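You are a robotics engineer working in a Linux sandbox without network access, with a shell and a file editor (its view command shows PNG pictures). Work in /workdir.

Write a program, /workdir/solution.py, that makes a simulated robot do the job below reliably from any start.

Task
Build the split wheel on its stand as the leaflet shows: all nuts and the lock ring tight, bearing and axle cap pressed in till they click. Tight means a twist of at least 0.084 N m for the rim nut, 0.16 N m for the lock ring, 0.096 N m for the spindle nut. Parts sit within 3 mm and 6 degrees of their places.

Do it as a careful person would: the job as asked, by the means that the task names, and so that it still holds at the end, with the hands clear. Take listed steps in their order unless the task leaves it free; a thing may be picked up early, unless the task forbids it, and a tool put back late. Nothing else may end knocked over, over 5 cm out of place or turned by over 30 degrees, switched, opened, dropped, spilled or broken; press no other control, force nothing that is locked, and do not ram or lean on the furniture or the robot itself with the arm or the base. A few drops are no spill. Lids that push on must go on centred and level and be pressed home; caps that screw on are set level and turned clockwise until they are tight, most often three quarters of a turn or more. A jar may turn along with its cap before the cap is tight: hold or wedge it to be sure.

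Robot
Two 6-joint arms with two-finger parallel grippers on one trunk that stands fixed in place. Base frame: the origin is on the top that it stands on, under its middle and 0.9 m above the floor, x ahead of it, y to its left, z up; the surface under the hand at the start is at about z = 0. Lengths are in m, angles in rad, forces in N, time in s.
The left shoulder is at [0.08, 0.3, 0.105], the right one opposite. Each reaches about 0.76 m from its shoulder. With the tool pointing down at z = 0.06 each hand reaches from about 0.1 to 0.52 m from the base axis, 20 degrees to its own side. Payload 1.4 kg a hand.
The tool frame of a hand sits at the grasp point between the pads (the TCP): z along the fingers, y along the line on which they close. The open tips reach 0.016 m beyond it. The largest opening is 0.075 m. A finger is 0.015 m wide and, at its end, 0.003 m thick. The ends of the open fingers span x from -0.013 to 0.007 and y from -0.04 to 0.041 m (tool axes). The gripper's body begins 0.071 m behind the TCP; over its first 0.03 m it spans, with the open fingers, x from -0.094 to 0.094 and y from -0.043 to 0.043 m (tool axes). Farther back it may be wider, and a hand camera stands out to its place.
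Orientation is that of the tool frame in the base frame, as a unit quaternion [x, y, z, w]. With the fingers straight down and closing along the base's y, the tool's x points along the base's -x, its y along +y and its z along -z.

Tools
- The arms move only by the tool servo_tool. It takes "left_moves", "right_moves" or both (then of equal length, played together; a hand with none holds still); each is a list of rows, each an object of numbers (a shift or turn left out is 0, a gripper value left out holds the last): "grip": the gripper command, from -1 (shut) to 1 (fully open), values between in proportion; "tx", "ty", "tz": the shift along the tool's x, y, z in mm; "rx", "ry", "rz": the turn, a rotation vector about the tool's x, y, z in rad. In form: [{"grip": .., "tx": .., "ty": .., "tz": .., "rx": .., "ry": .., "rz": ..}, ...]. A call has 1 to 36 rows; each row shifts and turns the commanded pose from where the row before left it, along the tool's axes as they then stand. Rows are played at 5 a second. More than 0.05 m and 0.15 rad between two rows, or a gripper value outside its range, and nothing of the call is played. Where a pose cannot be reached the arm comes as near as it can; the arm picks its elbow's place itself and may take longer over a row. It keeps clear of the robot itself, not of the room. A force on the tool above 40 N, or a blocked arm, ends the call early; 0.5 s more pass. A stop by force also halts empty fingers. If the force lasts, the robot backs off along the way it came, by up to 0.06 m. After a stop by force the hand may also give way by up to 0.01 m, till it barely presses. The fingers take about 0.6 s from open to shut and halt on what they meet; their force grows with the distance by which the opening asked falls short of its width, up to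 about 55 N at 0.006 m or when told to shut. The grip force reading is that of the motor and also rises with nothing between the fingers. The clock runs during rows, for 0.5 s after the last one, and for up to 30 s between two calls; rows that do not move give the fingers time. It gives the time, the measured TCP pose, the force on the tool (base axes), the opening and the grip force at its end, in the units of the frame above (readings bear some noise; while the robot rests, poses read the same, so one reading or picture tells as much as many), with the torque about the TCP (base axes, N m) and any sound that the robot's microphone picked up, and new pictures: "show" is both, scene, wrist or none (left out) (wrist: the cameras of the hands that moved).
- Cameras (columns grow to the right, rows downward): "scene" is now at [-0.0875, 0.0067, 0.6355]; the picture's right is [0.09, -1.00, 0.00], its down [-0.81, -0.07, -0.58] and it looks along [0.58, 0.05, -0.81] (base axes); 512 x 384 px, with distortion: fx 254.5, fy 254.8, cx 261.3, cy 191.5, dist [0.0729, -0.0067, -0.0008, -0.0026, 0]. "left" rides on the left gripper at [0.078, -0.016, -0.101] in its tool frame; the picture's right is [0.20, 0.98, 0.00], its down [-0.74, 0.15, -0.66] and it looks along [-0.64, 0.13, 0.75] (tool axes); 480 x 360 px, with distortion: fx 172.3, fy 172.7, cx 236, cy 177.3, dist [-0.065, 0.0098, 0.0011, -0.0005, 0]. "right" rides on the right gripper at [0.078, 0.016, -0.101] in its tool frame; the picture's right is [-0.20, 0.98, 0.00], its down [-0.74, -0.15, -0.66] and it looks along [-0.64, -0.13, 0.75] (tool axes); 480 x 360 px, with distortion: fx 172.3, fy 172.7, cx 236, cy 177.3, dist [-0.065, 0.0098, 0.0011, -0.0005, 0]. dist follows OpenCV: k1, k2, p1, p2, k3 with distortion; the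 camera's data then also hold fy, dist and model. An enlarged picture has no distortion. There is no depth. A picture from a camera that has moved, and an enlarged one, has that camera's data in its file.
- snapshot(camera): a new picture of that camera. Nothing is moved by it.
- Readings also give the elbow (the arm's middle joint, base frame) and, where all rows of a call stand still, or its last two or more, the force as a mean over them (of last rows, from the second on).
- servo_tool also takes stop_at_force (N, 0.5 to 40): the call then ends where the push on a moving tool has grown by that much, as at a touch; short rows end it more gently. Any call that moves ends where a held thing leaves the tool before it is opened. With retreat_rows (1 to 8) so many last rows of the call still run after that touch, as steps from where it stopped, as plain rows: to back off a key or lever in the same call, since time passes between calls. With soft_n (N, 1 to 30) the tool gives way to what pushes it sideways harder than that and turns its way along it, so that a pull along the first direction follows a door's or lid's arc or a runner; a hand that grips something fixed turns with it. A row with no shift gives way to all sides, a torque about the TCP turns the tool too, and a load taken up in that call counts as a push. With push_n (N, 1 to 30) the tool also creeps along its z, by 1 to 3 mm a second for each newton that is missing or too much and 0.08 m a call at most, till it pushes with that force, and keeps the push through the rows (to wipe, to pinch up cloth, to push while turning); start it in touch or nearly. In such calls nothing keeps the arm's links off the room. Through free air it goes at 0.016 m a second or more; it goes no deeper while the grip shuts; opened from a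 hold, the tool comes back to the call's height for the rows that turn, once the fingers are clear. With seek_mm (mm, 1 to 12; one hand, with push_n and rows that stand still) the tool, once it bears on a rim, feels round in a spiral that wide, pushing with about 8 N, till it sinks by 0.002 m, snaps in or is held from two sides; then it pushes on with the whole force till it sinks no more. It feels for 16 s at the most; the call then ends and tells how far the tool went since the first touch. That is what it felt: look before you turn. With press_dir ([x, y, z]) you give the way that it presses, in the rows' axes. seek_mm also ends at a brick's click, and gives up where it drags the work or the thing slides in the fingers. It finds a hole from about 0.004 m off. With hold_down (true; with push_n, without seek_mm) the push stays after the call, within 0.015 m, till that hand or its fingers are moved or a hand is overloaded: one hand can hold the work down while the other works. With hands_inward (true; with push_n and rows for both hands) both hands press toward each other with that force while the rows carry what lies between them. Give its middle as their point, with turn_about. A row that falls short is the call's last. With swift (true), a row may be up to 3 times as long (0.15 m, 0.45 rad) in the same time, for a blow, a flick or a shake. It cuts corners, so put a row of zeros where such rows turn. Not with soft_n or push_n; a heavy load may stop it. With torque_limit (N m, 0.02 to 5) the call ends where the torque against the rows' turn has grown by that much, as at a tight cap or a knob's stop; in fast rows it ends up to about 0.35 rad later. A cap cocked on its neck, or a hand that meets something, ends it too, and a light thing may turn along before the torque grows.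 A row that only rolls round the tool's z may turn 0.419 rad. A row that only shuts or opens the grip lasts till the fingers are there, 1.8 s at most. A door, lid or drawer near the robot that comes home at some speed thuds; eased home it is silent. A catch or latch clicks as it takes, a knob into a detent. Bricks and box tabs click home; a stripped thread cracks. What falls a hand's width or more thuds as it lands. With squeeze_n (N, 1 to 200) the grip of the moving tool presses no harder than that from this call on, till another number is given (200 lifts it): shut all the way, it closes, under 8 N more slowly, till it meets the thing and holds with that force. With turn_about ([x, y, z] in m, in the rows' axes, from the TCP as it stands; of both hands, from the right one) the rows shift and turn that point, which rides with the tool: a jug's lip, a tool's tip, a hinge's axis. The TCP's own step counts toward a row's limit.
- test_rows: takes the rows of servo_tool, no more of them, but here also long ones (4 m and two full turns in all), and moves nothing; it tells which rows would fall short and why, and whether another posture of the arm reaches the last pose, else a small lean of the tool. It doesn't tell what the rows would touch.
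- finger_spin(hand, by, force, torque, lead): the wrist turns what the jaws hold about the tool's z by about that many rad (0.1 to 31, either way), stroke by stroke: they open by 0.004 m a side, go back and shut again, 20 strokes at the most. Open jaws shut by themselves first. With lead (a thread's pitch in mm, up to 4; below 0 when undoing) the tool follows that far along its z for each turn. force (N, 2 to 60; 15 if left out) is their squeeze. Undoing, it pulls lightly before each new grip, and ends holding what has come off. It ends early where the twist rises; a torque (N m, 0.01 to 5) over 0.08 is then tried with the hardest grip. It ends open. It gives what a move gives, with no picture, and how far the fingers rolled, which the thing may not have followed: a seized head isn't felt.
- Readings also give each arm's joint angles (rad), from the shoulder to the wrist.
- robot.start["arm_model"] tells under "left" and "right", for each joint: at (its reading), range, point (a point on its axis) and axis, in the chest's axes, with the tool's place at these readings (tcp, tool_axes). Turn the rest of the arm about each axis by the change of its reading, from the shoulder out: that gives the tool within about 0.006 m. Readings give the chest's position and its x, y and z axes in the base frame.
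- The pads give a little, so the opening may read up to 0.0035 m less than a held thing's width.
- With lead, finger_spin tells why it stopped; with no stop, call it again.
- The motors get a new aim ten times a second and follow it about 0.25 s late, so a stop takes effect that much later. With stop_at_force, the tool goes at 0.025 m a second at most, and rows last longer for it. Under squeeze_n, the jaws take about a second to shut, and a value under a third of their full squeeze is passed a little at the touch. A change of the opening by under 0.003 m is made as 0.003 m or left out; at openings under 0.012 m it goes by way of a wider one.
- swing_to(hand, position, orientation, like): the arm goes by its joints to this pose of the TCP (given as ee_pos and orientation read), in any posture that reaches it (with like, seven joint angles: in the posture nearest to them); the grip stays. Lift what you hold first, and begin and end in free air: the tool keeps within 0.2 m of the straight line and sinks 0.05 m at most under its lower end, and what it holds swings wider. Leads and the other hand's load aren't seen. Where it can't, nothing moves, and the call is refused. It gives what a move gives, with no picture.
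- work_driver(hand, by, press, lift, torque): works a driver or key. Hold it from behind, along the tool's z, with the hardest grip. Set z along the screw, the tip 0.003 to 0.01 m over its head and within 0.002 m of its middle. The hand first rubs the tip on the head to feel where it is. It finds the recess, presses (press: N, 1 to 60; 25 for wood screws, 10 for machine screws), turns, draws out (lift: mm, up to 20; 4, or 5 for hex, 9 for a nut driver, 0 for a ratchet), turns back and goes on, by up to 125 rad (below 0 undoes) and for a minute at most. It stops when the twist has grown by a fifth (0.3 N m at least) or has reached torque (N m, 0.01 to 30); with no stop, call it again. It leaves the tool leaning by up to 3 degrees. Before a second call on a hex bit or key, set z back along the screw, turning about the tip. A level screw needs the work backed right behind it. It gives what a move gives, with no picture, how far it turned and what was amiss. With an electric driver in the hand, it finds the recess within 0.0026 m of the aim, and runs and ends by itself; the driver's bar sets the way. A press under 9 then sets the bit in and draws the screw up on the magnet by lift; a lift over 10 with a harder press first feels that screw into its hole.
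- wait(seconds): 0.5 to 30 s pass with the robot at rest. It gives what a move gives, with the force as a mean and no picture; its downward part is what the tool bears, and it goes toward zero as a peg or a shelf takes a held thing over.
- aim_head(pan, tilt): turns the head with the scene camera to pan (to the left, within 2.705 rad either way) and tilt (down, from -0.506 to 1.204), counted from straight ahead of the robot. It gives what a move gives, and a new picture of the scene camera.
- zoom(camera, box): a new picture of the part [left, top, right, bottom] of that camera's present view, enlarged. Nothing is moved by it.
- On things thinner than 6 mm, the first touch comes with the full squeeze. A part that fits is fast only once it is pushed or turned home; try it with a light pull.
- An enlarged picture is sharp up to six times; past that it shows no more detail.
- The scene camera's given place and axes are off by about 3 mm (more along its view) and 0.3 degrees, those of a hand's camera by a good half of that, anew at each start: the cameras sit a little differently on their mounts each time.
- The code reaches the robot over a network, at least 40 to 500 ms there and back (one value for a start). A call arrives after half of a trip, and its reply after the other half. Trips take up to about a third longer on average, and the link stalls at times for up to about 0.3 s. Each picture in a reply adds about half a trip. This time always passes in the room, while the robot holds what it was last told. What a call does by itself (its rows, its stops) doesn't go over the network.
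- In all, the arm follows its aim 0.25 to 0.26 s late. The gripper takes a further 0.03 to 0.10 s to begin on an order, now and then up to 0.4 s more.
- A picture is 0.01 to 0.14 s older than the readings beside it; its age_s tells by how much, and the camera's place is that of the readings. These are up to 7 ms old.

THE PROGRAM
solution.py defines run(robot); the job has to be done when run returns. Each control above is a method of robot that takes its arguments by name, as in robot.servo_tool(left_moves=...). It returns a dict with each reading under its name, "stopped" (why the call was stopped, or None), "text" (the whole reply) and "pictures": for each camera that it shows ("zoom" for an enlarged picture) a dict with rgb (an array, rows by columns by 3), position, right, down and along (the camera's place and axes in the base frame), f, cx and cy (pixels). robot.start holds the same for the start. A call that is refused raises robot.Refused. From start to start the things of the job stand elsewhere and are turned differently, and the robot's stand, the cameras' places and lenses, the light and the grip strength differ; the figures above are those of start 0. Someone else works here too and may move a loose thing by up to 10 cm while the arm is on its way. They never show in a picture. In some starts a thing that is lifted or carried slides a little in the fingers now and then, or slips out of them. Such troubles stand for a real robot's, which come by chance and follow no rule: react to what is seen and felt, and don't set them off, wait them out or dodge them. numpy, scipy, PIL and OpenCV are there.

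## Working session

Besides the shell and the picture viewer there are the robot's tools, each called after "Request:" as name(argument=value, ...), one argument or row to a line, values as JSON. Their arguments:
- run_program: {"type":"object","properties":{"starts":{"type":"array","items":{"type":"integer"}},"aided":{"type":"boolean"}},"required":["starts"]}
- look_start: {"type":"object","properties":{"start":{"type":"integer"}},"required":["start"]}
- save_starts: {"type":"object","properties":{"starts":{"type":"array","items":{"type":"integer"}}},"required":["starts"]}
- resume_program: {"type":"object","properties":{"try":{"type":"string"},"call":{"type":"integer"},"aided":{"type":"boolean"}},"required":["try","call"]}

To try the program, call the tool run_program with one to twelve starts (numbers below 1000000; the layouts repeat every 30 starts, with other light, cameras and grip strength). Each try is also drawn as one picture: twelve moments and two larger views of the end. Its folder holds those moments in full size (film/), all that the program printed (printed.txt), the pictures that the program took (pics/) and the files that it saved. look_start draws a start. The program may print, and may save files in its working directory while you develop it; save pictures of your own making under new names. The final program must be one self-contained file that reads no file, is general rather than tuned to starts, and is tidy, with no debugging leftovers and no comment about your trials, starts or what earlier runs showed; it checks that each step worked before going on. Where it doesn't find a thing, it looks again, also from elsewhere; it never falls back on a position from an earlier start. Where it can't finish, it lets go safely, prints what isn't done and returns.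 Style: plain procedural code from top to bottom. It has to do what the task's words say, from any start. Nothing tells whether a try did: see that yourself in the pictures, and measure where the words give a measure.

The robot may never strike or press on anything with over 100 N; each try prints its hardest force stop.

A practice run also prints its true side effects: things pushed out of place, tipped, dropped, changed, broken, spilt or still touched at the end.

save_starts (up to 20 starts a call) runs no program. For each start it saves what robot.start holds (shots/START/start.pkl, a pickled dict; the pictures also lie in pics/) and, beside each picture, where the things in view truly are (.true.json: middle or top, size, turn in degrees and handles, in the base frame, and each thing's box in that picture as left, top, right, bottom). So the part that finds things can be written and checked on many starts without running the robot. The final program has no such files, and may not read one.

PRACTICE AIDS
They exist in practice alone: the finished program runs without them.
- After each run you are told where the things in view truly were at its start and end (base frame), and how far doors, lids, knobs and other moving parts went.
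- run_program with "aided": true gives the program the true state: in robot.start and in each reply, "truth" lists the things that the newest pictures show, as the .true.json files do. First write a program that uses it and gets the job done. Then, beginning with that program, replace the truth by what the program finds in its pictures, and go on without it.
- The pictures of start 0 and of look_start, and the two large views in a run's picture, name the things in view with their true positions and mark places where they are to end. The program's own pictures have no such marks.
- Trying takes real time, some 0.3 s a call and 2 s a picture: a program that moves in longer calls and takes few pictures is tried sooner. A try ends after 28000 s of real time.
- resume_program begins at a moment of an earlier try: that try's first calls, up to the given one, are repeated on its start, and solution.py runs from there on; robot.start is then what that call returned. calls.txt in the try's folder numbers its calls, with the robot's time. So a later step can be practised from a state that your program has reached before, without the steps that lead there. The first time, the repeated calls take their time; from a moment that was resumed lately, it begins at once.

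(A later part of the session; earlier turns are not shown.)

```bash
cd /workdir; cat src/c_arm.py src/d_look.py src/e_move.py src/f_survey.py
```

```text
# ---------------------------------------------------------------- the arm and its calibration

JOINTS = [0, 1, 3, 4, 5, 6]


def screw(axes, points, angles):
    """The motions of turning by the angles about the axes through the points."""
    T = np.tile(np.eye(4), (len(angles), 1, 1))
    T[:, :3, :3] = Rotation.from_rotvec(angles[:, None] * axes).as_matrix()
    T[:, :3, 3] = points - T[:, :3, :3] @ points
    return T


def links(arm, q, errors=None):
    """For rows of joint angles: the motion of each link from the model's posture, and the tool's pose.

    The errors hold a small step for each joint and the tool, and how far three joints sag under their lever.
    """
    q = np.atleast_2d(q)
    T, chain = np.eye(4), []
    if errors is not None:
        errors = np.broadcast_to(errors, (len(q), 45))
        ideal, tool = links(arm, q)
        wrist = carried(ideal[4], arm.points[5:])[:, 0]
        q = q.copy()
        for k in (1, 2, 3):
            lever = wrist - carried(ideal[k], arm.points[k:k + 1])[:, 0]
            q[:, k] += errors[:, 41 + k] * (np.hypot(lever[:, 0], lever[:, 1]) - 0.25 * (k < 3)) / 0.25
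    for k in range(7):
        if errors is not None:
            centre = arm.points[k] if k < 6 else arm.home[:3, 3]
            slip = np.tile(np.eye(4), (len(q), 1, 1))
            slip[:, :3, :3] = Rotation.from_rotvec(errors[:, 6 * k + 3:6 * k + 6].copy()).as_matrix()
            slip[:, :3, 3] = centre - slip[:, :3, :3] @ centre + errors[:, 6 * k:6 * k + 3]
            T = T @ slip
        if k < 6:
            T = T @ screw(arm.axes[k], arm.points[k], q[:, k] - arm.rest[k])
            chain.append(T)
    return chain, T @ arm.home


def joints_for(arm, targets):
    """Joint readings that truly bring the tool to each target, and how far they stay from their limits."""
    targets = np.reshape(targets, (-1, 4, 4))
    wrist = carried(targets, carried(inverse(arm.home), arm.points[5:]))[:, 0] - arm.points[0]
    bearing = np.arctan2(wrist[:, 1], wrist[:, 0])
    q = np.tile([0, 0.6, 1.2, 1.2, np.pi / 2, 0], (len(targets), 1))
    q[:, 0] = bearing * np.sign(arm.axes[0, 2])
    q[:, 5] = wrapped(np.arctan2(-targets[:, 0, 1], targets[:, 1, 1]) - bearing) * np.sign(arm.axes[5, 2])
    for _ in range(9):
        chain, tool = links(arm, q, arm.errors)
        miss = difference(targets, tool)
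        if np.abs(miss).max() < 2e-5:
            break
        axes = np.stack([T[:, :3, :3] @ axis for T, axis in zip(chain, arm.axes)], 1)
        points = np.stack([carried(T, point[None])[:, 0] for T, point in zip(chain, arm.points)], 1)
        J = np.concatenate([np.cross(axes, tool[:, None, :3, 3] - points), axes], 2)
        step = np.linalg.solve(J @ np.swapaxes(J, 1, 2) + 1e-5 * np.eye(6), J @ miss[..., None])[..., 0]
        q += step / np.maximum(1, np.abs(step).max(1, keepdims=True) / 0.4)
    room = np.minimum(q - arm.limits[:, 0], arm.limits[:, 1] - q).min(1)
    return q, np.where(np.abs(miss).max(1) < 0.5 * MM, room, -1.0)


def note_readings(arm, reply):
    arm.reading = pose(reply[arm.name + "_ee_pos"], Rotation.from_quat(reply[arm.name + "_orientation"]).as_rotvec())
    arm.q = np.array(reply[arm.name + "_joint angles"])[JOINTS]
    arm.width = reply[arm.name + "_grip_width"]
    arm.force = np.array(reply[arm.name + "_wrist_force"])


def make_arm(robot, name):
    start, model = robot.start, robot.start["arm_model"][name]
    chest = pose(start["chest position"])
    chest[:3, :3] = np.array(start["chest axes"]).T
    home = pose(model["tcp"], Rotation.from_matrix(np.array(model["tool_axes"]).T).as_rotvec())
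    arm = Thing(name=name, home=chest @ home, rest=np.array(model["at"])[JOINTS],
                limits=np.array(model["range"])[JOINTS], lens=start["pictures"][name],
                axes=unit(np.array(model["axis"])[JOINTS] @ chest[:3, :3].T),
                points=carried(chest, np.array(model["point"])[JOINTS]),
                errors=np.zeros(45), play=np.zeros(6), lead=np.zeros(6), held=None, grip=None, calibrated=False)
    note_readings(arm, start)
    arm.aim = arm.reading
    arm.mount = inverse(arm.reading) @ camera_pose(arm.lens)
    arm.doubt = np.zeros((45, 45))
    for k in range(7):
        block = spread(7, 5, 0.7, 0.7) if k == 0 else spread(1, 1, 0.25, 0.25)
        if k < 6:
            block[3:, 3:] += np.outer(arm.axes[k], arm.axes[k]) * (1.8 * DEG) ** 2
        arm.doubt[6 * k:6 * k + 6, 6 * k:6 * k + 6] = block
    arm.doubt[42:, 42:] = np.eye(3) * (0.6 * DEG) ** 2
    return arm


def modelled_tool(arm):
    return links(arm, arm.q, arm.errors)[1][0] @ inverse(links(arm, arm.q)[1][0]) @ arm.reading


def tool_pose(arm):
    """Where the tool truly is: the reading, the calibration, and what the last look showed beyond both."""
    return nudged(modelled_tool(arm), arm.play)


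def error_effects(arm):
    tools = links(arm, np.tile(arm.q, (46, 1)), arm.errors + 1e-5 * np.eye(46, 45))[1]
    return difference(tools[:45], tools[45]).T / 1e-5


def tool_doubt(arm):
    effects = error_effects(arm)
    return effects @ arm.doubt @ effects.T + spread(0.6, 0.5, 0.15, 0.15)


def learn_tool(arm, seen, remaining):
    """Takes in a fit of the tool's pose that began from modelled_tool and tool_doubt."""
    doubt = tool_doubt(arm)
    gain = arm.doubt @ error_effects(arm).T @ np.linalg.inv(doubt)
    arm.errors = arm.errors + gain @ difference(seen, modelled_tool(arm))
    arm.doubt = arm.doubt - gain @ (doubt - remaining) @ gain.T
    arm.play = difference(seen, modelled_tool(arm))


# ---------------------------------------------------------------- looking with a hand's camera

def mover(T, doubt):
    return Thing(pose=T, expected=T, doubt=doubt, left=doubt)


def take_picture(world, arm, points, least):
    camera = modelled_tool(arm) @ arm.mount
    box = zoom_box(arm.lens, camera, points, least)
    return view_of(world.robot.zoom(camera=arm.name, box=box)["pictures"]["zoom"], camera)


def match_view(world, arm, view, wanted=(), grip_doubt=None):
    """Fits the tool, the wheel's turn, the wanted parts (pairs of part and doubt) and the held part to a picture.

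    Changes nothing. Returns the fit: these poses, and for each part its share of matched edges.
    """
    tool, wheel = mover(modelled_tool(arm), tool_doubt(arm)), mover(np.eye(4), spread(yaw=world.wheel_doubt))
    view.pose = tool.pose @ arm.mount
    doubts = {id(part): doubt for part, doubt in wanted}
    parts = [p for p in world.parts if p.state != "lost" and p is not arm.held and (
        id(p) in doubts or np.linalg.norm(project(view, p.pose[None, :3, 3])[0] - view.centre) < 2.5 * view.f)]
    fits = [mover(p.pose, doubts.get(id(p), p.doubt)) for p in parts]
    for fit, part in zip(fits, parts):
        fit.part, fit.frame = part, (wheel if part.state == "fitted" else None)
    if arm.held:
        fits.append(mover(arm.grip, grip_doubt))
        fits[-1].part, fits[-1].frame = arm.held, tool
    hub, outside = world.hub.pose, np.eye(4)

    def frame_of(fit):
        return hub @ wheel.pose @ inverse(hub) if fit.frame is wheel else tool.pose if fit.frame is tool else outside

    def edges():
        view.pose = tool.pose @ arm.mount
        return visible_edges(view, [Thing(kind=f.part.kind, pose=frame_of(f) @ f.pose) for f in fits], [], tool.pose, arm.width)

    def gathered(members):
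        view.pose = tool.pose @ arm.mount
        placed = [(frame_of(f) @ f.pose, *its) for f, its in zip(fits, seen) if any(f is m for m in members)]
        return (np.vstack([np.zeros((0, 3))] + [carried(T, on) for T, on, _ in placed]),
                np.vstack([np.zeros((0, 3))] + [along @ T[:3, :3].T for T, _, along in placed]))

    def search(members, moved, frame):
        """The step of the mover, given in the frame, that lays the members on the picture."""
        axes = np.kron(np.eye(2), frame[:3, :3])
        return axes.T @ search_step(view, *gathered(members), (frame @ moved.pose)[:3, 3], axes @ moved.doubt @ axes.T)

    def turn(members, moved, frame):
        doubt = np.sqrt(moved.pose[:3, 2] @ moved.doubt[3:, 3:] @ moved.pose[:3, 2])
        moved.pose = moved.pose @ about_z(search_turn(view, frame @ moved.pose, *gathered(members), doubt))

    def fit_edges(reaches):
        sightings = [Thing(view=view, points=on, tangents=along, match=0.0,
                           place=lambda fit=fit: (frame_of(fit) @ fit.pose, tool.pose @ arm.mount),
                           movers=[(fit, 1, frame_of(fit))] + [(tool, -1, outside)] * (fit.frame is not tool)
                           + [(wheel, 1, hub)] * (fit.frame is wheel)) for fit, (on, along) in zip(fits, edges())]
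        refine(sightings, [tool, wheel] + fits, reaches)
        return sightings

    seen = edges()
    free = [fit for fit in fits if id(fit.part) in doubts or fit.frame is tool]
    tool.pose = nudged(tool.pose, -search([f for f in fits if f.frame is not tool], tool, outside))
    for fit in free:
        fit.pose = nudged(fit.pose, search([fit], fit, frame_of(fit)))
    fit_edges((4, 3))
    turn([f for f in fits if f.frame is wheel], wheel, hub)
    for fit in free:
        if "period" in SHAPES[fit.part.kind]:
            turn([fit], fit, frame_of(fit))
    sightings = fit_edges((2.5, 2, 2))
    for fit, s in zip(fits, sightings):
        fit.match, fit.count, fit.placed = s.match, len(s.points), frame_of(fit) @ fit.pose
    around = [f for f in fits if f.frame is not tool]
    count = sum(f.count for f in around)
    return Thing(tool=tool, turn=hub @ wheel.pose @ inverse(hub), grip=fits[-1] if arm.held else None, count=count,
                 of={id(f.part): f for f in fits}, match=sum(f.match * f.count for f in around) / max(count, 1))


def box_about(T, radius, height):
    return carried(T, np.array([(x, y, z) for x, y in bolt_circle(radius, 8, 0) for z in (0, height)]))


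def look(world, arm, part=None, doubt=None, about=None, grip_doubt=None):
    """Looks at a part, at the held part and about further points. Takes in what matched and returns the fit."""
    margin = 12 * MM + 2 * np.sqrt(np.trace(tool_doubt(arm)[:2, :2]))
    points = [] if about is None else [about]
    if part:
        points.append(box_about(part.pose, radius_of(part.kind) + margin, height_of(part.kind)))
    if arm.held:
        points.append(box_about(tool_pose(arm) @ arm.grip, radius_of(arm.held.kind) + 4 * MM, height_of(arm.held.kind)))
    view = take_picture(world, arm, np.vstack(points), 100)
    wanted = [(part, doubt)] if part else []
    fit = match_view(world, arm, view, wanted, grip_doubt)
    if arm.held and fit.grip.match < 0.7:
        wider = match_view(world, arm, view, wanted, spread(3, 3, 6, 12 * ("period" in SHAPES[arm.held.kind])))
        fit = wider if wider.grip.match > fit.grip.match + 0.05 else fit
    if fit.match > 0.45:
        learn_tool(arm, fit.tool.pose, fit.tool.left)
        for fitted in (p for p in world.parts if p.state == "fitted"):
            fitted.pose = fit.turn @ fitted.pose
    fit.part = fit.of.get(id(part))
    fit.seen = bool(part) and fit.part.count > 15 and fit.part.match > 0.5
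    if fit.seen:
        part.pose = nudged(fit.part.placed, difference(tool_pose(arm), fit.tool.pose) * [1, 1, 1, 0, 0, 0])
    fit.holding = bool(arm.held) and fit.grip.count > 15 and fit.grip.match > 0.5
    if fit.holding:
        arm.grip = fit.grip.pose
    return fit


def fingertip_pixel(view, tip, root):
    """The end of the dark finger that points from root to about tip, in pixels."""
    light = view.rgb.max(2)
    pixels = np.stack(np.indices(light.shape)[::-1], -1)
    near = np.linalg.norm(pixels - tip, axis=-1) < 1.5 * np.linalg.norm(tip - root)
    dark = near & (light < np.percentile(light[near], [3, 60]).mean())
    labels = cv2.connectedComponents(dark.astype(np.uint8))[1]
    finger = pixels[labels == np.argmax(np.bincount(labels[dark], minlength=1))]
    ahead = finger @ unit(tip - root)
    return finger[ahead > ahead.max() - 3].mean(0)


def calibrate_mount(world, arm):
    """Finds where the hand's camera truly sits, from its view of the two fingertips. Returns whether it could."""
    tips, roots = (np.array([(7 * MM, side * (arm.width / 2 + out), z) for side in (1, -1)])
                   for out, z in ((1.3 * MM, TIP), (2.5 * MM, 2 * MM)))
    view = take_picture(world, arm, carried(modelled_tool(arm), np.vstack([tips * 1.3, roots * [1, 1.3, -5]])), 100)
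    view.pose = arm.mount
    pixels = np.array([fingertip_pixel(view, *pair) for pair in zip(project(view, tips), project(view, roots))])
    rays = np.c_[(pixels - view.centre) / view.f, [1, 1]] @ arm.mount[:3, :3].T
    depths = np.linalg.lstsq(rays.T * [1, -1], tips[0] - tips[1], rcond=None)[0]
    eyes = tips - depths[:, None] * rays
    if np.linalg.norm(eyes[0] - eyes[1]) > 1.2 * MM or np.linalg.norm(eyes.mean(0) - arm.mount[:3, 3]) > 8 * MM:
        return False
    arm.mount = pose(eyes.mean(0) - arm.mount[:3, 3]) @ arm.mount
    return True


# ---------------------------------------------------------------- keeping clear of things

def hand_points(width):
    """Points on the fingers and the palm, in the tool frame."""
    points = [(x, y, -64 * MM) for x in np.arange(-94, 15, 9) * MM for y in np.arange(-45, 46, 9) * MM]
    for z in np.array([16, 12, 8, 3, -3, -10, -18, -26, -34, -42, -51, -60]) * MM:
        for x in np.linspace(finger_back(z), 7 * MM, int((7 * MM - finger_back(z)) / (7 * MM)) + 2):
            points += [(x, side * (width / 2 + t), z) for side in (1, -1) for t in (0, finger_thickness(z))]
    return np.array(points)


def surface_points(kind):
    count = int(np.clip(radius_of(kind) / MM * 0.8, 8, 60))
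    return np.array([(x, y, z) for r, z in profile_of(kind) for x, y in bolt_circle(r, count, 0)])


def arm_balls(arm, chain, tool):
    """Centres and radii of balls that hold the camera, the wrist and the forearm."""
    stalk = np.linspace(arm.mount[:3, 3], np.array([-20, 0, -115]) * MM, 7)
    wrist = np.array([(-44, 0, z) for z in (-100, -130, -160, -185)]) * MM
    centres = [carried(tool, np.vstack([stalk, wrist])), carried(chain[3], arm.points[4:5]),
               carried(chain[2], np.linspace(arm.points[2], arm.points[3], 5))]
    return np.concatenate(centres, 1), np.array([17] + [9] * 6 + [33] * 4 + [46] * 6) * MM


def leaflet_distance(world, points):
    beyond = np.abs(carried(inverse(world.leaflet.pose), points)) - world.leaflet.size / 2
    return np.linalg.norm(np.maximum(beyond, 0), axis=-1) + np.minimum(beyond.max(-1), 0)


def part_distance(parts, points, radii=0.0):
    """For each row of points, the distance of the nearest to any of the parts, up to 30 mm."""
    radii = np.broadcast_to(radii, points.shape[:2])
    gaps = np.full(points.shape[:2], 30 * MM)
    for kind, T in (solid for part in parts for solid in solids_of(part)):
        reach = radius_of(kind) + height_of(kind) * np.sin(lean(T)) + 30 * MM + radii
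        near = (np.abs(points[..., 0] - T[0, 3]) < reach) & (np.abs(points[..., 1] - T[1, 3]) < reach)
        gaps[near] = np.minimum(gaps[near], distance_to(kind, carried(inverse(T), points[near])) - radii[near])
    return gaps.min(1)


def clearance(world, arm, q, width, ignore=(), load=None):
    """How far the arm stays from everything, for rows of joint angles. load: held points in the tool frame."""
    chain, tool = links(arm, q, arm.errors)
    hand = hand_points(width) if load is None else np.vstack([hand_points(width), load])
    balls, radii = arm_balls(arm, chain, tool)
    points, radii = np.concatenate([carried(tool, hand), balls], 1), np.r_[np.zeros(len(hand)), radii]
    parts = [p for p in world.parts if p.state != "lost" and p is not arm.held and all(p is not i for i in ignore)]
    fixed = np.minimum.reduce([points[..., 2] - BOARD, leaflet_distance(world, points) - 3 * MM,
                               np.hypot(points[..., 0], points[..., 1]) - 80 * MM]) - radii
    return np.minimum(fixed.min(1), part_distance(parts, points, radii))


# ---------------------------------------------------------------- moving

def play(world, arm, aims, opening=None, **options):
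    """Commands the poses, a row each. Returns whether all rows were played."""
    for first in range(0, len(aims), 36):
        batch, rows = aims[first:first + 36], []
        for before, after in zip([arm.aim] + batch, batch):
            step = difference(inverse(before) @ after, np.eye(4)) / [MM, MM, MM, 1, 1, 1]
            rows.append(dict(zip(("tx", "ty", "tz", "rx", "ry", "rz"), step.tolist())))
        if opening is not None:
            rows[0]["grip"] = float(np.clip(2 * opening / OPENING - 1, -1, 1))
        reply = world.robot.servo_tool(**{arm.name + "_moves": rows}, **options)
        note_readings(arm, reply)
        arm.aim, arm.said = batch[-1], reply["text"]
        if reply["stopped"] or "out of reach" in reply["text"]:
            arm.aim, arm.lead = arm.reading, np.zeros(6)
            return False
    return True


def set_fingers(world, arm, opening, **options):
    play(world, arm, [arm.aim], opening, **options)


def within_reach(arm, T, margin=0.05):
    """Joint angles for the pose, leaned outward about the fingertips as far as the wrist needs; or None."""
    across, tips = unit(np.cross(T[:3, 3] - arm.points[0], UP)), pose(TIP * UP)
    leans = np.r_[0:4:0.4, 4:50:4] * DEG
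    q, room = joints_for(arm, np.array([nudged(T @ tips, np.r_[0, 0, 0, across * a]) for a in leans]) @ inverse(tips))
    return q[np.argmax(room > margin)] if (room > margin).any() else None


def eased(start, end, pace):
    """Poses along a straight line, at most pace apart and ever closer toward the end."""
    step = difference(end, start)
    length = max(np.linalg.norm(step[:3]), np.linalg.norm(step[3:]) * pace / 0.1, 0.1 * MM)
    left = np.r_[0, np.cumsum(np.minimum(0.7 * MM * 2.0 ** np.arange(200), pace))]
    return [nudged(start, step * (1 - rest / length)) for rest in left[left < length][::-1]]


def aims_for(arm, q):
    return [nudged(T, arm.lead) for T in links(arm, q)[1]]


def move(world, arm, target, pace=8 * MM, opening=None, run_up=False, **options):
    """Takes the tool along a straight line to a true pose, at so much a row. Returns whether it got there.

    A run-up first backs every joint off the same way, so that friction and play end the same each time.
    """
    target = nudged(target, -arm.play)
    q, above = within_reach(arm, target, 0.015), joints_for(arm, raised(target, 9 * MM))[0][0]
    if q is None:
        return False
    end, aims = aims_for(arm, q)[0], [arm.aim]
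    if run_up:
        back = above - q
        back[[0, 4, 5]] = 0.9 * DEG
        aims += eased(arm.aim, aims_for(arm, np.clip(q + back, *(arm.limits + [0.01, -0.01]).T))[0], pace)
    return play(world, arm, aims[1:] + eased(aims[-1], end, pace), opening, **options)


def trim(arm):
    """Notes how far the command must lead the tool; for use in free air."""
    arm.lead = difference(arm.aim, arm.reading)


def lengths_along(arm, q):
    """The distance covered up to each row of joint angles, with 0.1 rad of turning counted as 25 mm."""
    tools = links(arm, q)[1]
    steps = difference(tools[1:], tools[:-1])
    return np.r_[0, np.cumsum(np.maximum(np.linalg.norm(steps[:, :3], axis=1), 0.25 * np.linalg.norm(steps[:, 3:], axis=1)))]


def resampled(q, lengths, at):
    return np.stack([np.interp(at, lengths, column) for column in q.T], 1)


def way_up(world, arm, T, height):
    """Joint angles half way up from a pose to a height, and at that height ever nearer to the shoulder."""
    rise, from_hub = max(height - T[2, 3], 0) * UP, (T[:3, 3] - world.hub.pose[:3, 3]) * [1, 1, 0]
    aside = 15 * MM * unit(from_hub) * (T[2, 3] < 0.07 and 0.09 < np.linalg.norm(from_hub) < 0.16)
    inward = unit((arm.points[0] - T[:3, 3]) * [1, 1, 0])
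    return [within_reach(arm, pose(aside + share * rise + pull * inward) @ T)
            for share, pull in ((0.5, 0), (1, 0), (1, 0.05), (1, 0.1))]


def find_route(world, arm, target, width):
    """The shortest of some arches to the target that keeps well clear, else the clearest; or None.

    A route is given as rows of joint angles and the distance up to each.
    """
    here, end = tool_pose(arm), within_reach(arm, target, 0.03)
    if end is None:
        return None
    load = carried(arm.grip, surface_points(arm.held.kind)) if arm.held else None
    routes = []
    for height in np.arange(0.03, 0.28, 0.025):
        up, down = way_up(world, arm, here, height), way_up(world, arm, target, height)
        for k in range(1, 4):
            stops = [arm.q, up[0], up[k], down[k], down[0], end]
            if all(q is not None for q in stops):
                q = np.vstack([np.linspace(a, b, 12) for a, b in zip(stops, stops[1:])])
                routes.append((q, lengths_along(arm, q)))
    first, last = clearance(world, arm, np.array([arm.q, end]), width, load=load)
    best, least = None, -8 * MM
    for q, lengths in sorted(routes, key=lambda route: route[1][-1]):
        at = np.linspace(0, lengths[-1], int(lengths[-1] / (12 * MM)) + 2)
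        needed = np.minimum.reduce([first + 0.25 * at - 2 * MM, last + 0.25 * at[::-1] - 2 * MM,
                                    np.full(len(at), (16 if arm.calibrated else 28) * MM)])
        gaps = clearance(world, arm, resampled(q, lengths, at), width, load=load)
        spare = (gaps - needed).min()
        if spare > 0:
            return q, lengths
        if spare > least + MM and gaps.min() > min(first, last, 6 * MM) - 2 * MM:
            best, least = (q, lengths), spare
    return best


def travel(world, arm, target, opening=None):
    """Takes the tool through free air to a true pose. Returns whether it got there."""
    route = find_route(world, arm, target, max(arm.width, opening or 0))
    if route is None:
        return False
    q, lengths = route
    count = int(np.pi / 2 * lengths[-1] / ((24 if arm.held else 32) * MM)) + 2
    at = lengths[-1] * (1 - np.cos(np.linspace(0, np.pi, count + 1)[1:])) / 2
    arm.play = np.zeros(6)
    return play(world, arm, aims_for(arm, resampled(q, lengths, at)), opening)


# ---------------------------------------------------------------- finding things

def overview(lens, tiles):
    """The tiles joined into one picture, as if the scene camera looked straight down, at 0.6 mm a pixel."""
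    camera = pose(lens["position"]) @ pose(turn=(np.pi, 0, 0)) @ about_z(np.pi / 2)
    f, size = (camera[2, 3] - BOARD) / (0.6 * MM), (1900, 900)
    centre = np.array([0.57 - camera[1, 3], 0.62 - camera[0, 3]]) / (0.6 * MM)
    total, weight = np.zeros(size[::-1] + (3,), np.float32), np.full(size[::-1] + (1,), 1e-9, np.float32)
    for tile in tiles:
        height, width = tile["rgb"].shape[:2]
        feather = np.outer(np.hanning(height), np.hanning(width)).astype(np.float32) ** 2
        warp = (np.array([[f, 0, centre[0]], [0, f, centre[1]], [0, 0, 1]]) @ (inverse(camera) @ camera_pose(tile))[:3, :3]
                @ inverse(np.array([[tile["f"], 0, tile["cx"]], [0, tile["f"], tile["cy"]], [0, 0, 1]])))
        share = cv2.warpPerspective(feather, warp, size)[..., None]
        total += share * cv2.warpPerspective(tile["rgb"], warp, size, flags=cv2.INTER_CUBIC, borderMode=cv2.BORDER_REPLICATE)
        weight += share
    return view_of(dict(rgb=total / weight, f=f, cx=centre[0], cy=centre[1]), camera)
```

```bash
cd /workdir; cat src/g_plan.py src/h_work.py src/i_fasten.py; echo ------; cat devtail.py
```

```text
# ---------------------------------------------------------------- choosing grasps

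# tips: how far over the part's foot the fingertips grip; across: the width there; squeeze in N;
# aside: the grip's distance from the part's axis. Lengths in mm.
GRASPS = {
    "tyre": dict(tips=20, across=30.5, squeeze=200, aside=76.7),
    "outer rim": dict(tips=10, across=46, squeeze=200),
    "rim washer": dict(tips=-2.5, across=17, squeeze=25),
    "rim nut": dict(tips=1.5, across=13, squeeze=25),
    "disc spacer": dict(tips=1.2, across=44.6, squeeze=25),
    "brake rotor": dict(tips=3.7, across=47.4, squeeze=200),
    "lock ring": dict(tips=1.5, across=47.5, squeeze=30),
    "spacer tube": dict(tips=29, across=15.8, squeeze=25),
    "hub bearing": dict(tips=2, across=25.6, squeeze=30),
    "axle spacer": dict(tips=2, across=17.8, squeeze=25),
    "wide washer": dict(tips=-2.5, across=25, squeeze=25),
    "spindle nut": dict(tips=1.5, across=17, squeeze=25),
    "axle cap": dict(tips=2.5, across=17, squeeze=30),
}
YAWS = np.arange(24) * 15 * DEG


def grasp_pose(kind, yaw, pitch, side=1):
    """The tool's pose in the part's frame. With a pitch the fingers point away from the camera's side."""
    T = pose(turn=(0, np.pi - pitch, 0))
    corners = carried(T, np.array([(7, 0, 16), (-5, 0, 16), (0, 0, 13)]) * MM)
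    T[:3, 3] = (-corners[2, 0], side * GRASPS[kind].get("aside", 0) * MM, GRASPS[kind]["tips"] * MM - corners[:2, 2].min())
    return about_z(yaw) @ T


def approach_opening(kind):
    return min(GRASPS[kind]["across"] * MM + 14 * MM, OPENING)


def pose_costs(world, arm, poses, rise, width, ignore):
    """What it costs to come down by rise to each of the tool poses; infinite where that can't be done."""
    costs = np.zeros(len(poses))
    for height in (0, 4 * MM, rise / 2, rise):
        open_to = np.isfinite(costs)
        if not open_to.any():
            break
        q, room = joints_for(arm, raised(poses[open_to], height))
        gap, reached = np.full(len(q), -1.0), room > (-0.08 if height else -0.04)
        if reached.any():
            gap[reached] = clearance(world, arm, q[reached], width, ignore)
        cost = np.exp(-np.maximum(room, -0.1) / 0.06) + 0.05 * q[:, 5] ** 2 + (height > 0) * 6 * np.exp(-gap.clip(0) / (2.5 * MM))
        costs[open_to] += np.where(gap > (2 * MM if height else -0.3 * MM), cost, np.inf)
    return costs


def plan_carry(world, part, place, arms):
    """The best arm, grasp and final pose of the part to bring it to a place; or None.

    A place has a pose, the period in which it may be turned, the rise from which it is entered, how far
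    over the pose the part is let go, and the angle through which the upright tool must be free to turn.
    """
    kind, best = part.kind, None
    flats = np.arange(24) % 4 == 0 if SHAPES[kind].get("period") == 60 else np.ones(24, bool)
    turns = np.arange(0, 24, round(place.period / 15))
    for pitch in np.array([0, 10, 16, 22] + [28, 35, 42] * (not place.sweep)) * DEG:
        for arm in arms:
            for side in (1, -1) if "aside" in GRASPS[kind] else (1,):
                grasps = np.array([grasp_pose(kind, yaw, pitch, side) for yaw in YAWS])
                take = pose_costs(world, arm, part.pose @ grasps, 22 * MM, approach_opening(kind), [part])
                if not np.isfinite(take[flats]).any():
                    continue
                put = pose_costs(world, arm, raised(place.pose, place.drop) @ grasps, place.rise - place.drop,
                                 GRASPS[kind]["across"] * MM + (12 if place.sweep else 7) * MM, [part])
                put = np.max([np.roll(put, k) for k in range(round(place.sweep / 15) + 1)], 0)
                costs = np.where(flats, take, np.inf)[:, None] + put[(np.arange(24)[:, None] + turns) % 24]
                i, k = np.unravel_index(np.argmin(costs), costs.shape)
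                cost = costs[i, k] + 4 * pitch + (not arm.calibrated)
                if cost < (best.cost if best else np.inf):
                    best = Thing(cost=cost, arm=arm, grasp=grasps[i], goal=place.pose @ about_z(YAWS[turns[k]]), pitch=pitch)
    return best


# ---------------------------------------------------------------- picking and placing

def held_pose(arm):
    return tool_pose(arm) @ arm.grip


def doubt_of(kind, xy, z, tilt, yaw):
    return spread(xy, z, tilt, yaw * ("period" in SHAPES[kind]))


def grasp_on(part, plan):
    """The planned grasp on the part as it now lies, with the tool turned as little as its shape allows."""
    turn = heading(plan.found) - heading(part.pose)
    if SHAPES[part.kind].get("period", 0) == 60:
        turn -= wrapped(turn, 60 * DEG)
    return part.pose @ about_z(turn) @ plan.grasp


def pick(world, part, plan):
    """Takes the part. Returns whether it is held."""
    arm, kind, plan.found = plan.arm, part.kind, part.pose
    rise = 22 * MM + max(height_of(kind) - GRASPS[kind]["tips"] * MM - 8 * MM, 0)
    if not travel(world, arm, raised(grasp_on(part, plan), rise), approach_opening(kind)):
        return False
    if not look(world, arm, part, doubt_of(kind, 3, 0.3, 0, 6)).seen:
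        return False
    trim(arm)
    move(world, arm, raised(grasp_on(part, plan), rise - 14 * MM))
    if not look(world, arm, part, doubt_of(kind, 0.7, 0.3, 0, 2)).seen:
        return False
    for attempt in range(3):
        trim(arm)
        move(world, arm, grasp_on(part, plan), run_up=attempt > 0)
        if not look(world, arm, part, doubt_of(kind, 0.7, 0.3, 0, 2)).seen:
            return False
        miss = inverse(grasp_on(part, plan))[:3, :3] @ difference(grasp_on(part, plan), tool_pose(arm))[:3]
        if (np.abs(miss) < np.array([1.2, 2, 1.2]) * MM).all():
            break
    set_fingers(world, arm, 0, squeeze_n=GRASPS[kind]["squeeze"])
    if abs(arm.width - (GRASPS[kind]["across"] - 1.5) * MM) > 3 * MM:
        return False
    arm.held, arm.grip = part, inverse(tool_pose(arm)) @ part.pose
    if "aside" not in GRASPS[kind]:
        arm.grip[1, 3] = 0
    move(world, arm, raised(tool_pose(arm), rise + 5 * MM), 6 * MM)
    trim(arm)
    return look(world, arm, grip_doubt=doubt_of(kind, 1, 0.6, 1.5, 3)).holding


def seat_of(world, place):
    return world.hub.pose @ place.local


def held_target(world, arm, place, height):
    """Where the held part is to be, this high over its place, with the tool turned as little as can be."""
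    goal = raised(seat_of(world, place), height)
    turn = wrapped(heading(held_pose(arm)) - heading(goal))
    return goal @ about_z(turn - wrapped(turn, place.period * DEG) * (place.period > 15))


def look_at_place(world, arm, place, height):
    about = box_about(held_target(world, arm, place, height - 15 * MM), max(radius_of(arm.held.kind), 20 * MM), 15 * MM)
    return look(world, arm, about=about, grip_doubt=doubt_of(arm.held.kind, 0.5, 0.4, 0.8, 1.5))


def line_up(world, arm, place, height, tolerance):
    """Brings the held part over its place in free air, looking till it is there. Returns whether it is held."""
    for attempt in range(5):
        if not look_at_place(world, arm, place, height).holding:
            return False
        target = held_target(world, arm, place, height)
        miss = difference(target, held_pose(arm))
        if attempt == 4 or (np.hypot(miss[0], miss[1]) < tolerance * (1 + attempt / 4) and abs(miss[2]) < 2.5 * MM
                            and np.abs(miss[3:]).max() < tolerance * 30 * (1 + attempt / 4)):
            break
        trim(arm)
        move(world, arm, target @ inverse(arm.grip), run_up=miss[2] > -8 * MM)
    return True


def feel_round(world, arm, shift, radius, twist):
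    """Shifts the command and leads it round in a spiral, twisting the held part to and fro."""
    aims = []
    for k in range(1, 21):
        size, angle = min(k / 10, 1, (20 - k) / 2), k * np.pi / 4
        step = shift * min(k / 3, 1) + size * np.r_[radius * np.cos(angle), radius * np.sin(angle), 0, 0, 0, twist * np.sin(angle / 2)]
        aims.append(nudged(arm.aim @ arm.grip, step) @ inverse(arm.grip))
    play(world, arm, aims)


def sink_to(world, arm, place, height, beyond):
    """Lowers the held part under a height, feeling for the way where it catches. Returns whether it got there."""
    move(world, arm, held_target(world, arm, place, height - beyond) @ inverse(arm.grip), 4 * MM)
    for radius in (2.5 * MM, 4 * MM, None):
        if not look_at_place(world, arm, place, height).holding:
            return False
        miss = difference(held_target(world, arm, place, height), held_pose(arm))
        if miss[2] > 0:
            return True
        if radius:
            feel_round(world, arm, miss * [1, 1, 0, 1, 1, 1] - np.r_[1.5 * MM * UP, 0, 0, 0], radius, radius * 15)
    return False


def thread_on(world, arm, place):
    """Takes the held part down over each tight entry of its place. Returns whether it passed them all."""
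    for gate in place.gates:
        for attempt in range(3):
            if not line_up(world, arm, place, gate + 3.5 * MM, 0.7 * MM):
                return False
            trim(arm)
            if sink_to(world, arm, place, gate - 2.5 * MM, 4.5 * MM):
                break
            move(world, arm, held_target(world, arm, place, gate + 8 * MM) @ inverse(arm.grip))
        else:
            return False
    return True


def let_go(world, arm, clear):
    """Opens the fingers a little and lifts their tips to the given height."""
    part = arm.held
    part.pose, arm.held, arm.lead = held_pose(arm), None, np.zeros(6)
    move(world, arm, tool_pose(arm), opening=GRASPS[part.kind]["across"] * MM + 7 * MM)
    rise_to(world, arm, clear)


def rise_to(world, arm, clear):
    T = tool_pose(arm)
    move(world, arm, raised(T, max(clear + TIP - T[2, 3], 8 * MM)))


# ---------------------------------------------------------------- screwing and pressing

def swing(world, arm, start, grasp, angle, sink, pace, opening=None, **options):
    """Turns the tool about the axis of the start pose while it sinks. Returns whether all of it was played."""
    shares = np.linspace(0, 1, int(abs(angle) / pace) + 2)[1:]
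    shares = np.r_[0, shares] if opening is None else np.r_[0, 0, 0, shares, 1]
    targets = [nudged(raised(start, -sink * share) @ about_z(angle * share) @ grasp, -arm.play) for share in shares]
    q = [within_reach(arm, T, 0.015) for T in targets]
    if any(joints is None for joints in q):
        return False
    aims = aims_for(arm, np.array(q))
    return play(world, arm, eased(arm.aim, aims[0], 8 * MM)[-1:] + aims[1:], opening, swift=pace > 0.14, **options)


def pressing_pose(world, arm, top, width, ignore):
    """The cost and the tool's pose for pressing on a top with the two fingertips, as upright as can be."""
    best = np.inf, None
    for pitch in np.array([2, 6, 10, 15, 20, 26]) * DEG:
        T = pose(turn=(0, np.pi - pitch, 0))
        corners = carried(T, np.array([(7, 0, 16), (-5, 0, 16)]) * MM)
        T[:3, 3] = -corners[np.argmin(corners[:, 2])] * [min(pitch / (6 * DEG), 1), 0, 1]
        poses = np.array([pose(top) @ about_z(yaw) @ T for yaw in YAWS])
        costs = pose_costs(world, arm, poses, 12 * MM, width, ignore) + 6 * pitch
        if costs.min() < best[0]:
            best = costs.min(), poses[np.argmin(costs)]
    return best
------


# ================================================================ dev only
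import pickle, time, traceback, base64, zlib
np.set_printoptions(precision=2, suppress=True, linewidth=190, formatter={'float':lambda v:'%.2f'%v if abs(v)<0.995 else '%.1f'%v})
STARTS={254.5:0,219.5:1,217.9:2,213.0:3,194.9:4,206.7:5,206.9:6,235.1:7,207.9:8,193.5:9,185.2:10,240.7:11,200.6:12,196.0:13,199.0:14,206.4:15,207.2:16,198.5:17,216.7:18,244.1:19}
TRUE=[('hub',.314,.092,.009),('tyre',.324,.294,.009),('disc spacer',.244,-.01,.009),('lock ring',.244,-.08,.009),('hub bearing',.308,-.022,.009),('axle spacer',.308,-.07,.009),('wide washer',.23,.176,.018),('spindle nut',.219,.114,.009),('spacer tube',.24,-.158,.009),('axle cap',.402,.186,.009),('outer rim',.352,-.178,.009),('brake rotor',.262,-.279,.019)]+[('rim washer',x,.422,.018) for x in(.272,.312,.352,.392)]+[('rim nut',x,y,.009) for x in(.36,.402) for y in(-.018,-.062)]
D=Thing(calls=0,time=0.0,n=0,file=None,last=None,truth={},world=None)
def mmdeg(x): return np.r_[x[:3]*1000,np.degrees(x[3:])]
def log(*a):
    if D.file is None: D.file=open('log.txt','a')
    print('%4d %6.1f'%(D.calls,D.time),*a,file=D.file,flush=True)
class Spy:
    def __init__(s,robot): s._r=robot; s.start=robot.start; s.Refused=robot.Refused
    def __getattr__(s,name):
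        f=getattr(s._r,name)
        def call(**k):
            r=f(**k);D.calls+=1;D.time=r.get('time',D.time);D.last=r
            if name in('zoom','snapshot'):
                D.picture=list(r['pictures'].values())[0]
                if 'truth' in r: D.truth=r['truth']
                return r
            hand=k.get('hand') or ('left' if 'left_moves' in k else 'right' if 'right_moves' in k else 'left')
            rows=k.get(hand+'_moves',[])
            extra=[l for l in r['text'].split('\n') if not l.startswith(('left_','right_','time','chest','head','left joints','right joints')) and l.strip()]
            log('  >',name,hand[0],len(rows),{a:b for a,b in k.items() if not a.endswith('moves') and a!='hand'} or '','F',np.array(r[hand+'_wrist_force']),'Tq',np.array(r[hand+'_torque']),'w %.1f'%(r[hand+'_grip_width']*1000),'gf',r[hand+'_gripper_force'],'z %.1f'%(1000*r[hand+'_ee_pos'][2]),'q5,7',np.array(r[hand+'_joint angles'])[[4,6]],r['stopped'] or '',' | '.join(extra)[:400])
            return r
        return call
def draw(view,fit,arm,text=''):
    im=view.rgb.astype(np.uint8).copy();fits=list(fit.of.values())
    for f,(on,_) in zip(fits,visible_edges(view,[Thing(kind=f.part.kind,pose=f.placed) for f in fits],[],fit.tool.pose,arm.width)):
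        uv=np.rint(project(view,carried(f.placed,on))).astype(int)
        im[uv[:,1],uv[:,0]]=(0,255,0) if f is fit.grip else (255,0,255)
    cv2.putText(im,text,(3,24),0,0.4,(255,255,0),1)
    return im
def frozen(world):
    r=world.robot;world.robot=None;b=pickle.dumps(world);world.robot=r;return b
_match_view=match_view
def match_view(world,arm,view,wanted=(),grip_doubt=None):
    os_state=(frozen(world),arm.name,D.picture,[([p is w for p in world.parts].index(True),d) for w,d in wanted],grip_doubt)
    t=time.process_time();fit=_match_view(world,arm,view,wanted,grip_doubt);t=time.process_time()-t
    pickle.dump(os_state,open('v%04d.pkl'%D.calls,'wb'))
    s='look m=%.2f n=%d dtool %s wheel %.1f'%(fit.match,fit.count,mmdeg(difference(fit.tool.pose,tool_pose(arm))),heading(fit.turn@world.hub.pose)/DEG)
    for p,_ in wanted:
        f=fit.of[id(p)];s+=' | %s m=%.2f n=%d d %s'%(p.kind,f.match,f.count,mmdeg(difference(f.pose,p.pose)))
    if fit.grip: s+=' | held m=%.2f n=%d d %s'%(fit.grip.match,fit.grip.count,mmdeg(difference(fit.grip.pose,arm.grip)))
    log(s,'%.1fs'%t)
    cv2.imwrite('v%04d.jpg'%D.calls,draw(view,fit,arm,'%d %.2f'%(D.calls,fit.match))[...,::-1],[1,92])
    return fit
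_move=move
def move(world,arm,target,*a,**k):
    before=mmdeg(difference(target,tool_pose(arm)));ok=_move(world,arm,target,*a,**k)
    log('move',before,'miss',mmdeg(difference(target,tool_pose(arm))),'lag',mmdeg(difference(arm.aim,arm.reading))[:3],'' if ok else 'STOPPED');return ok
_travel=travel
def travel(world,arm,target,*a,**k):
    t=time.process_time();ok=_travel(world,arm,target,*a,**k)
    log('travel',arm.name,target[:3,3]*1000,'miss',mmdeg(difference(target,tool_pose(arm))),'' if ok else 'FAILED','%.1fs'%(time.process_time()-t));return ok
_calibrate_mount=calibrate_mount
def calibrate_mount(world,arm):
    m=arm.mount;ok=_calibrate_mount(world,arm);pickle.dump((D.picture,m,arm.width,arm.reading),open('tips%04d.pkl'%D.calls,'wb'))
    log('mount',arm.name,ok,(arm.mount-m)[:3,3]*1000);return ok
def checkpoint(world,tag):
    log('CHECKPOINT',tag);open('cp%04d.pkl'%D.calls,'wb').write(frozen(world))
def true_world(robot):
    world=Thing(robot=robot,parts=[Thing(kind=k,pose=pose(p),state='loose',doubt=spread(0.2,0.1,0,0.1)) for k,*p in TRUE])
    world.hub=world.parts[0];world.hub.doubt=spread();world.hub.state='fitted';world.wheel_doubt=0.7
    world.leaflet=Thing(pose=pose((0.428+0.15*np.tan(12*DEG),0.029,0.15),(0,12*DEG,0)),size=np.array([0.004,0.42,0.307]))
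    world.arms=[make_arm(robot,n) for n in('left','right')]
    return world
_sink_to=sink_to
def sink_to(world,arm,place,height,beyond):
    ok=_sink_to(world,arm,place,height,beyond)
    log('SINK',arm.held.kind,ok,'to %.1f'%(height*1000),mmdeg(difference(held_pose(arm),held_target(world,arm,place,0))));return ok
_line_up=line_up
def line_up(world,arm,place,height,tol):
    n=D.calls;ok=_line_up(world,arm,place,height,tol)
    log('LINED',arm.held.kind,ok,'calls',D.calls-n,mmdeg(difference(held_pose(arm),held_target(world,arm,place,height))));return ok
_feel_round=feel_round
def feel_round(world,arm,shift,*a):
    log('FEEL',mmdeg(shift));_feel_round(world,arm,shift,*a)
def truth_of(kind):
    T=D.truth
    things=T['things'] if isinstance(T,dict) and 'things' in T else T
    return [([round(v*1000) for v in t['centre']],t.get('tilt'),t.get('yaw')) for t in things if kind in t['name'] and t['centre'][2]>0.03]
```

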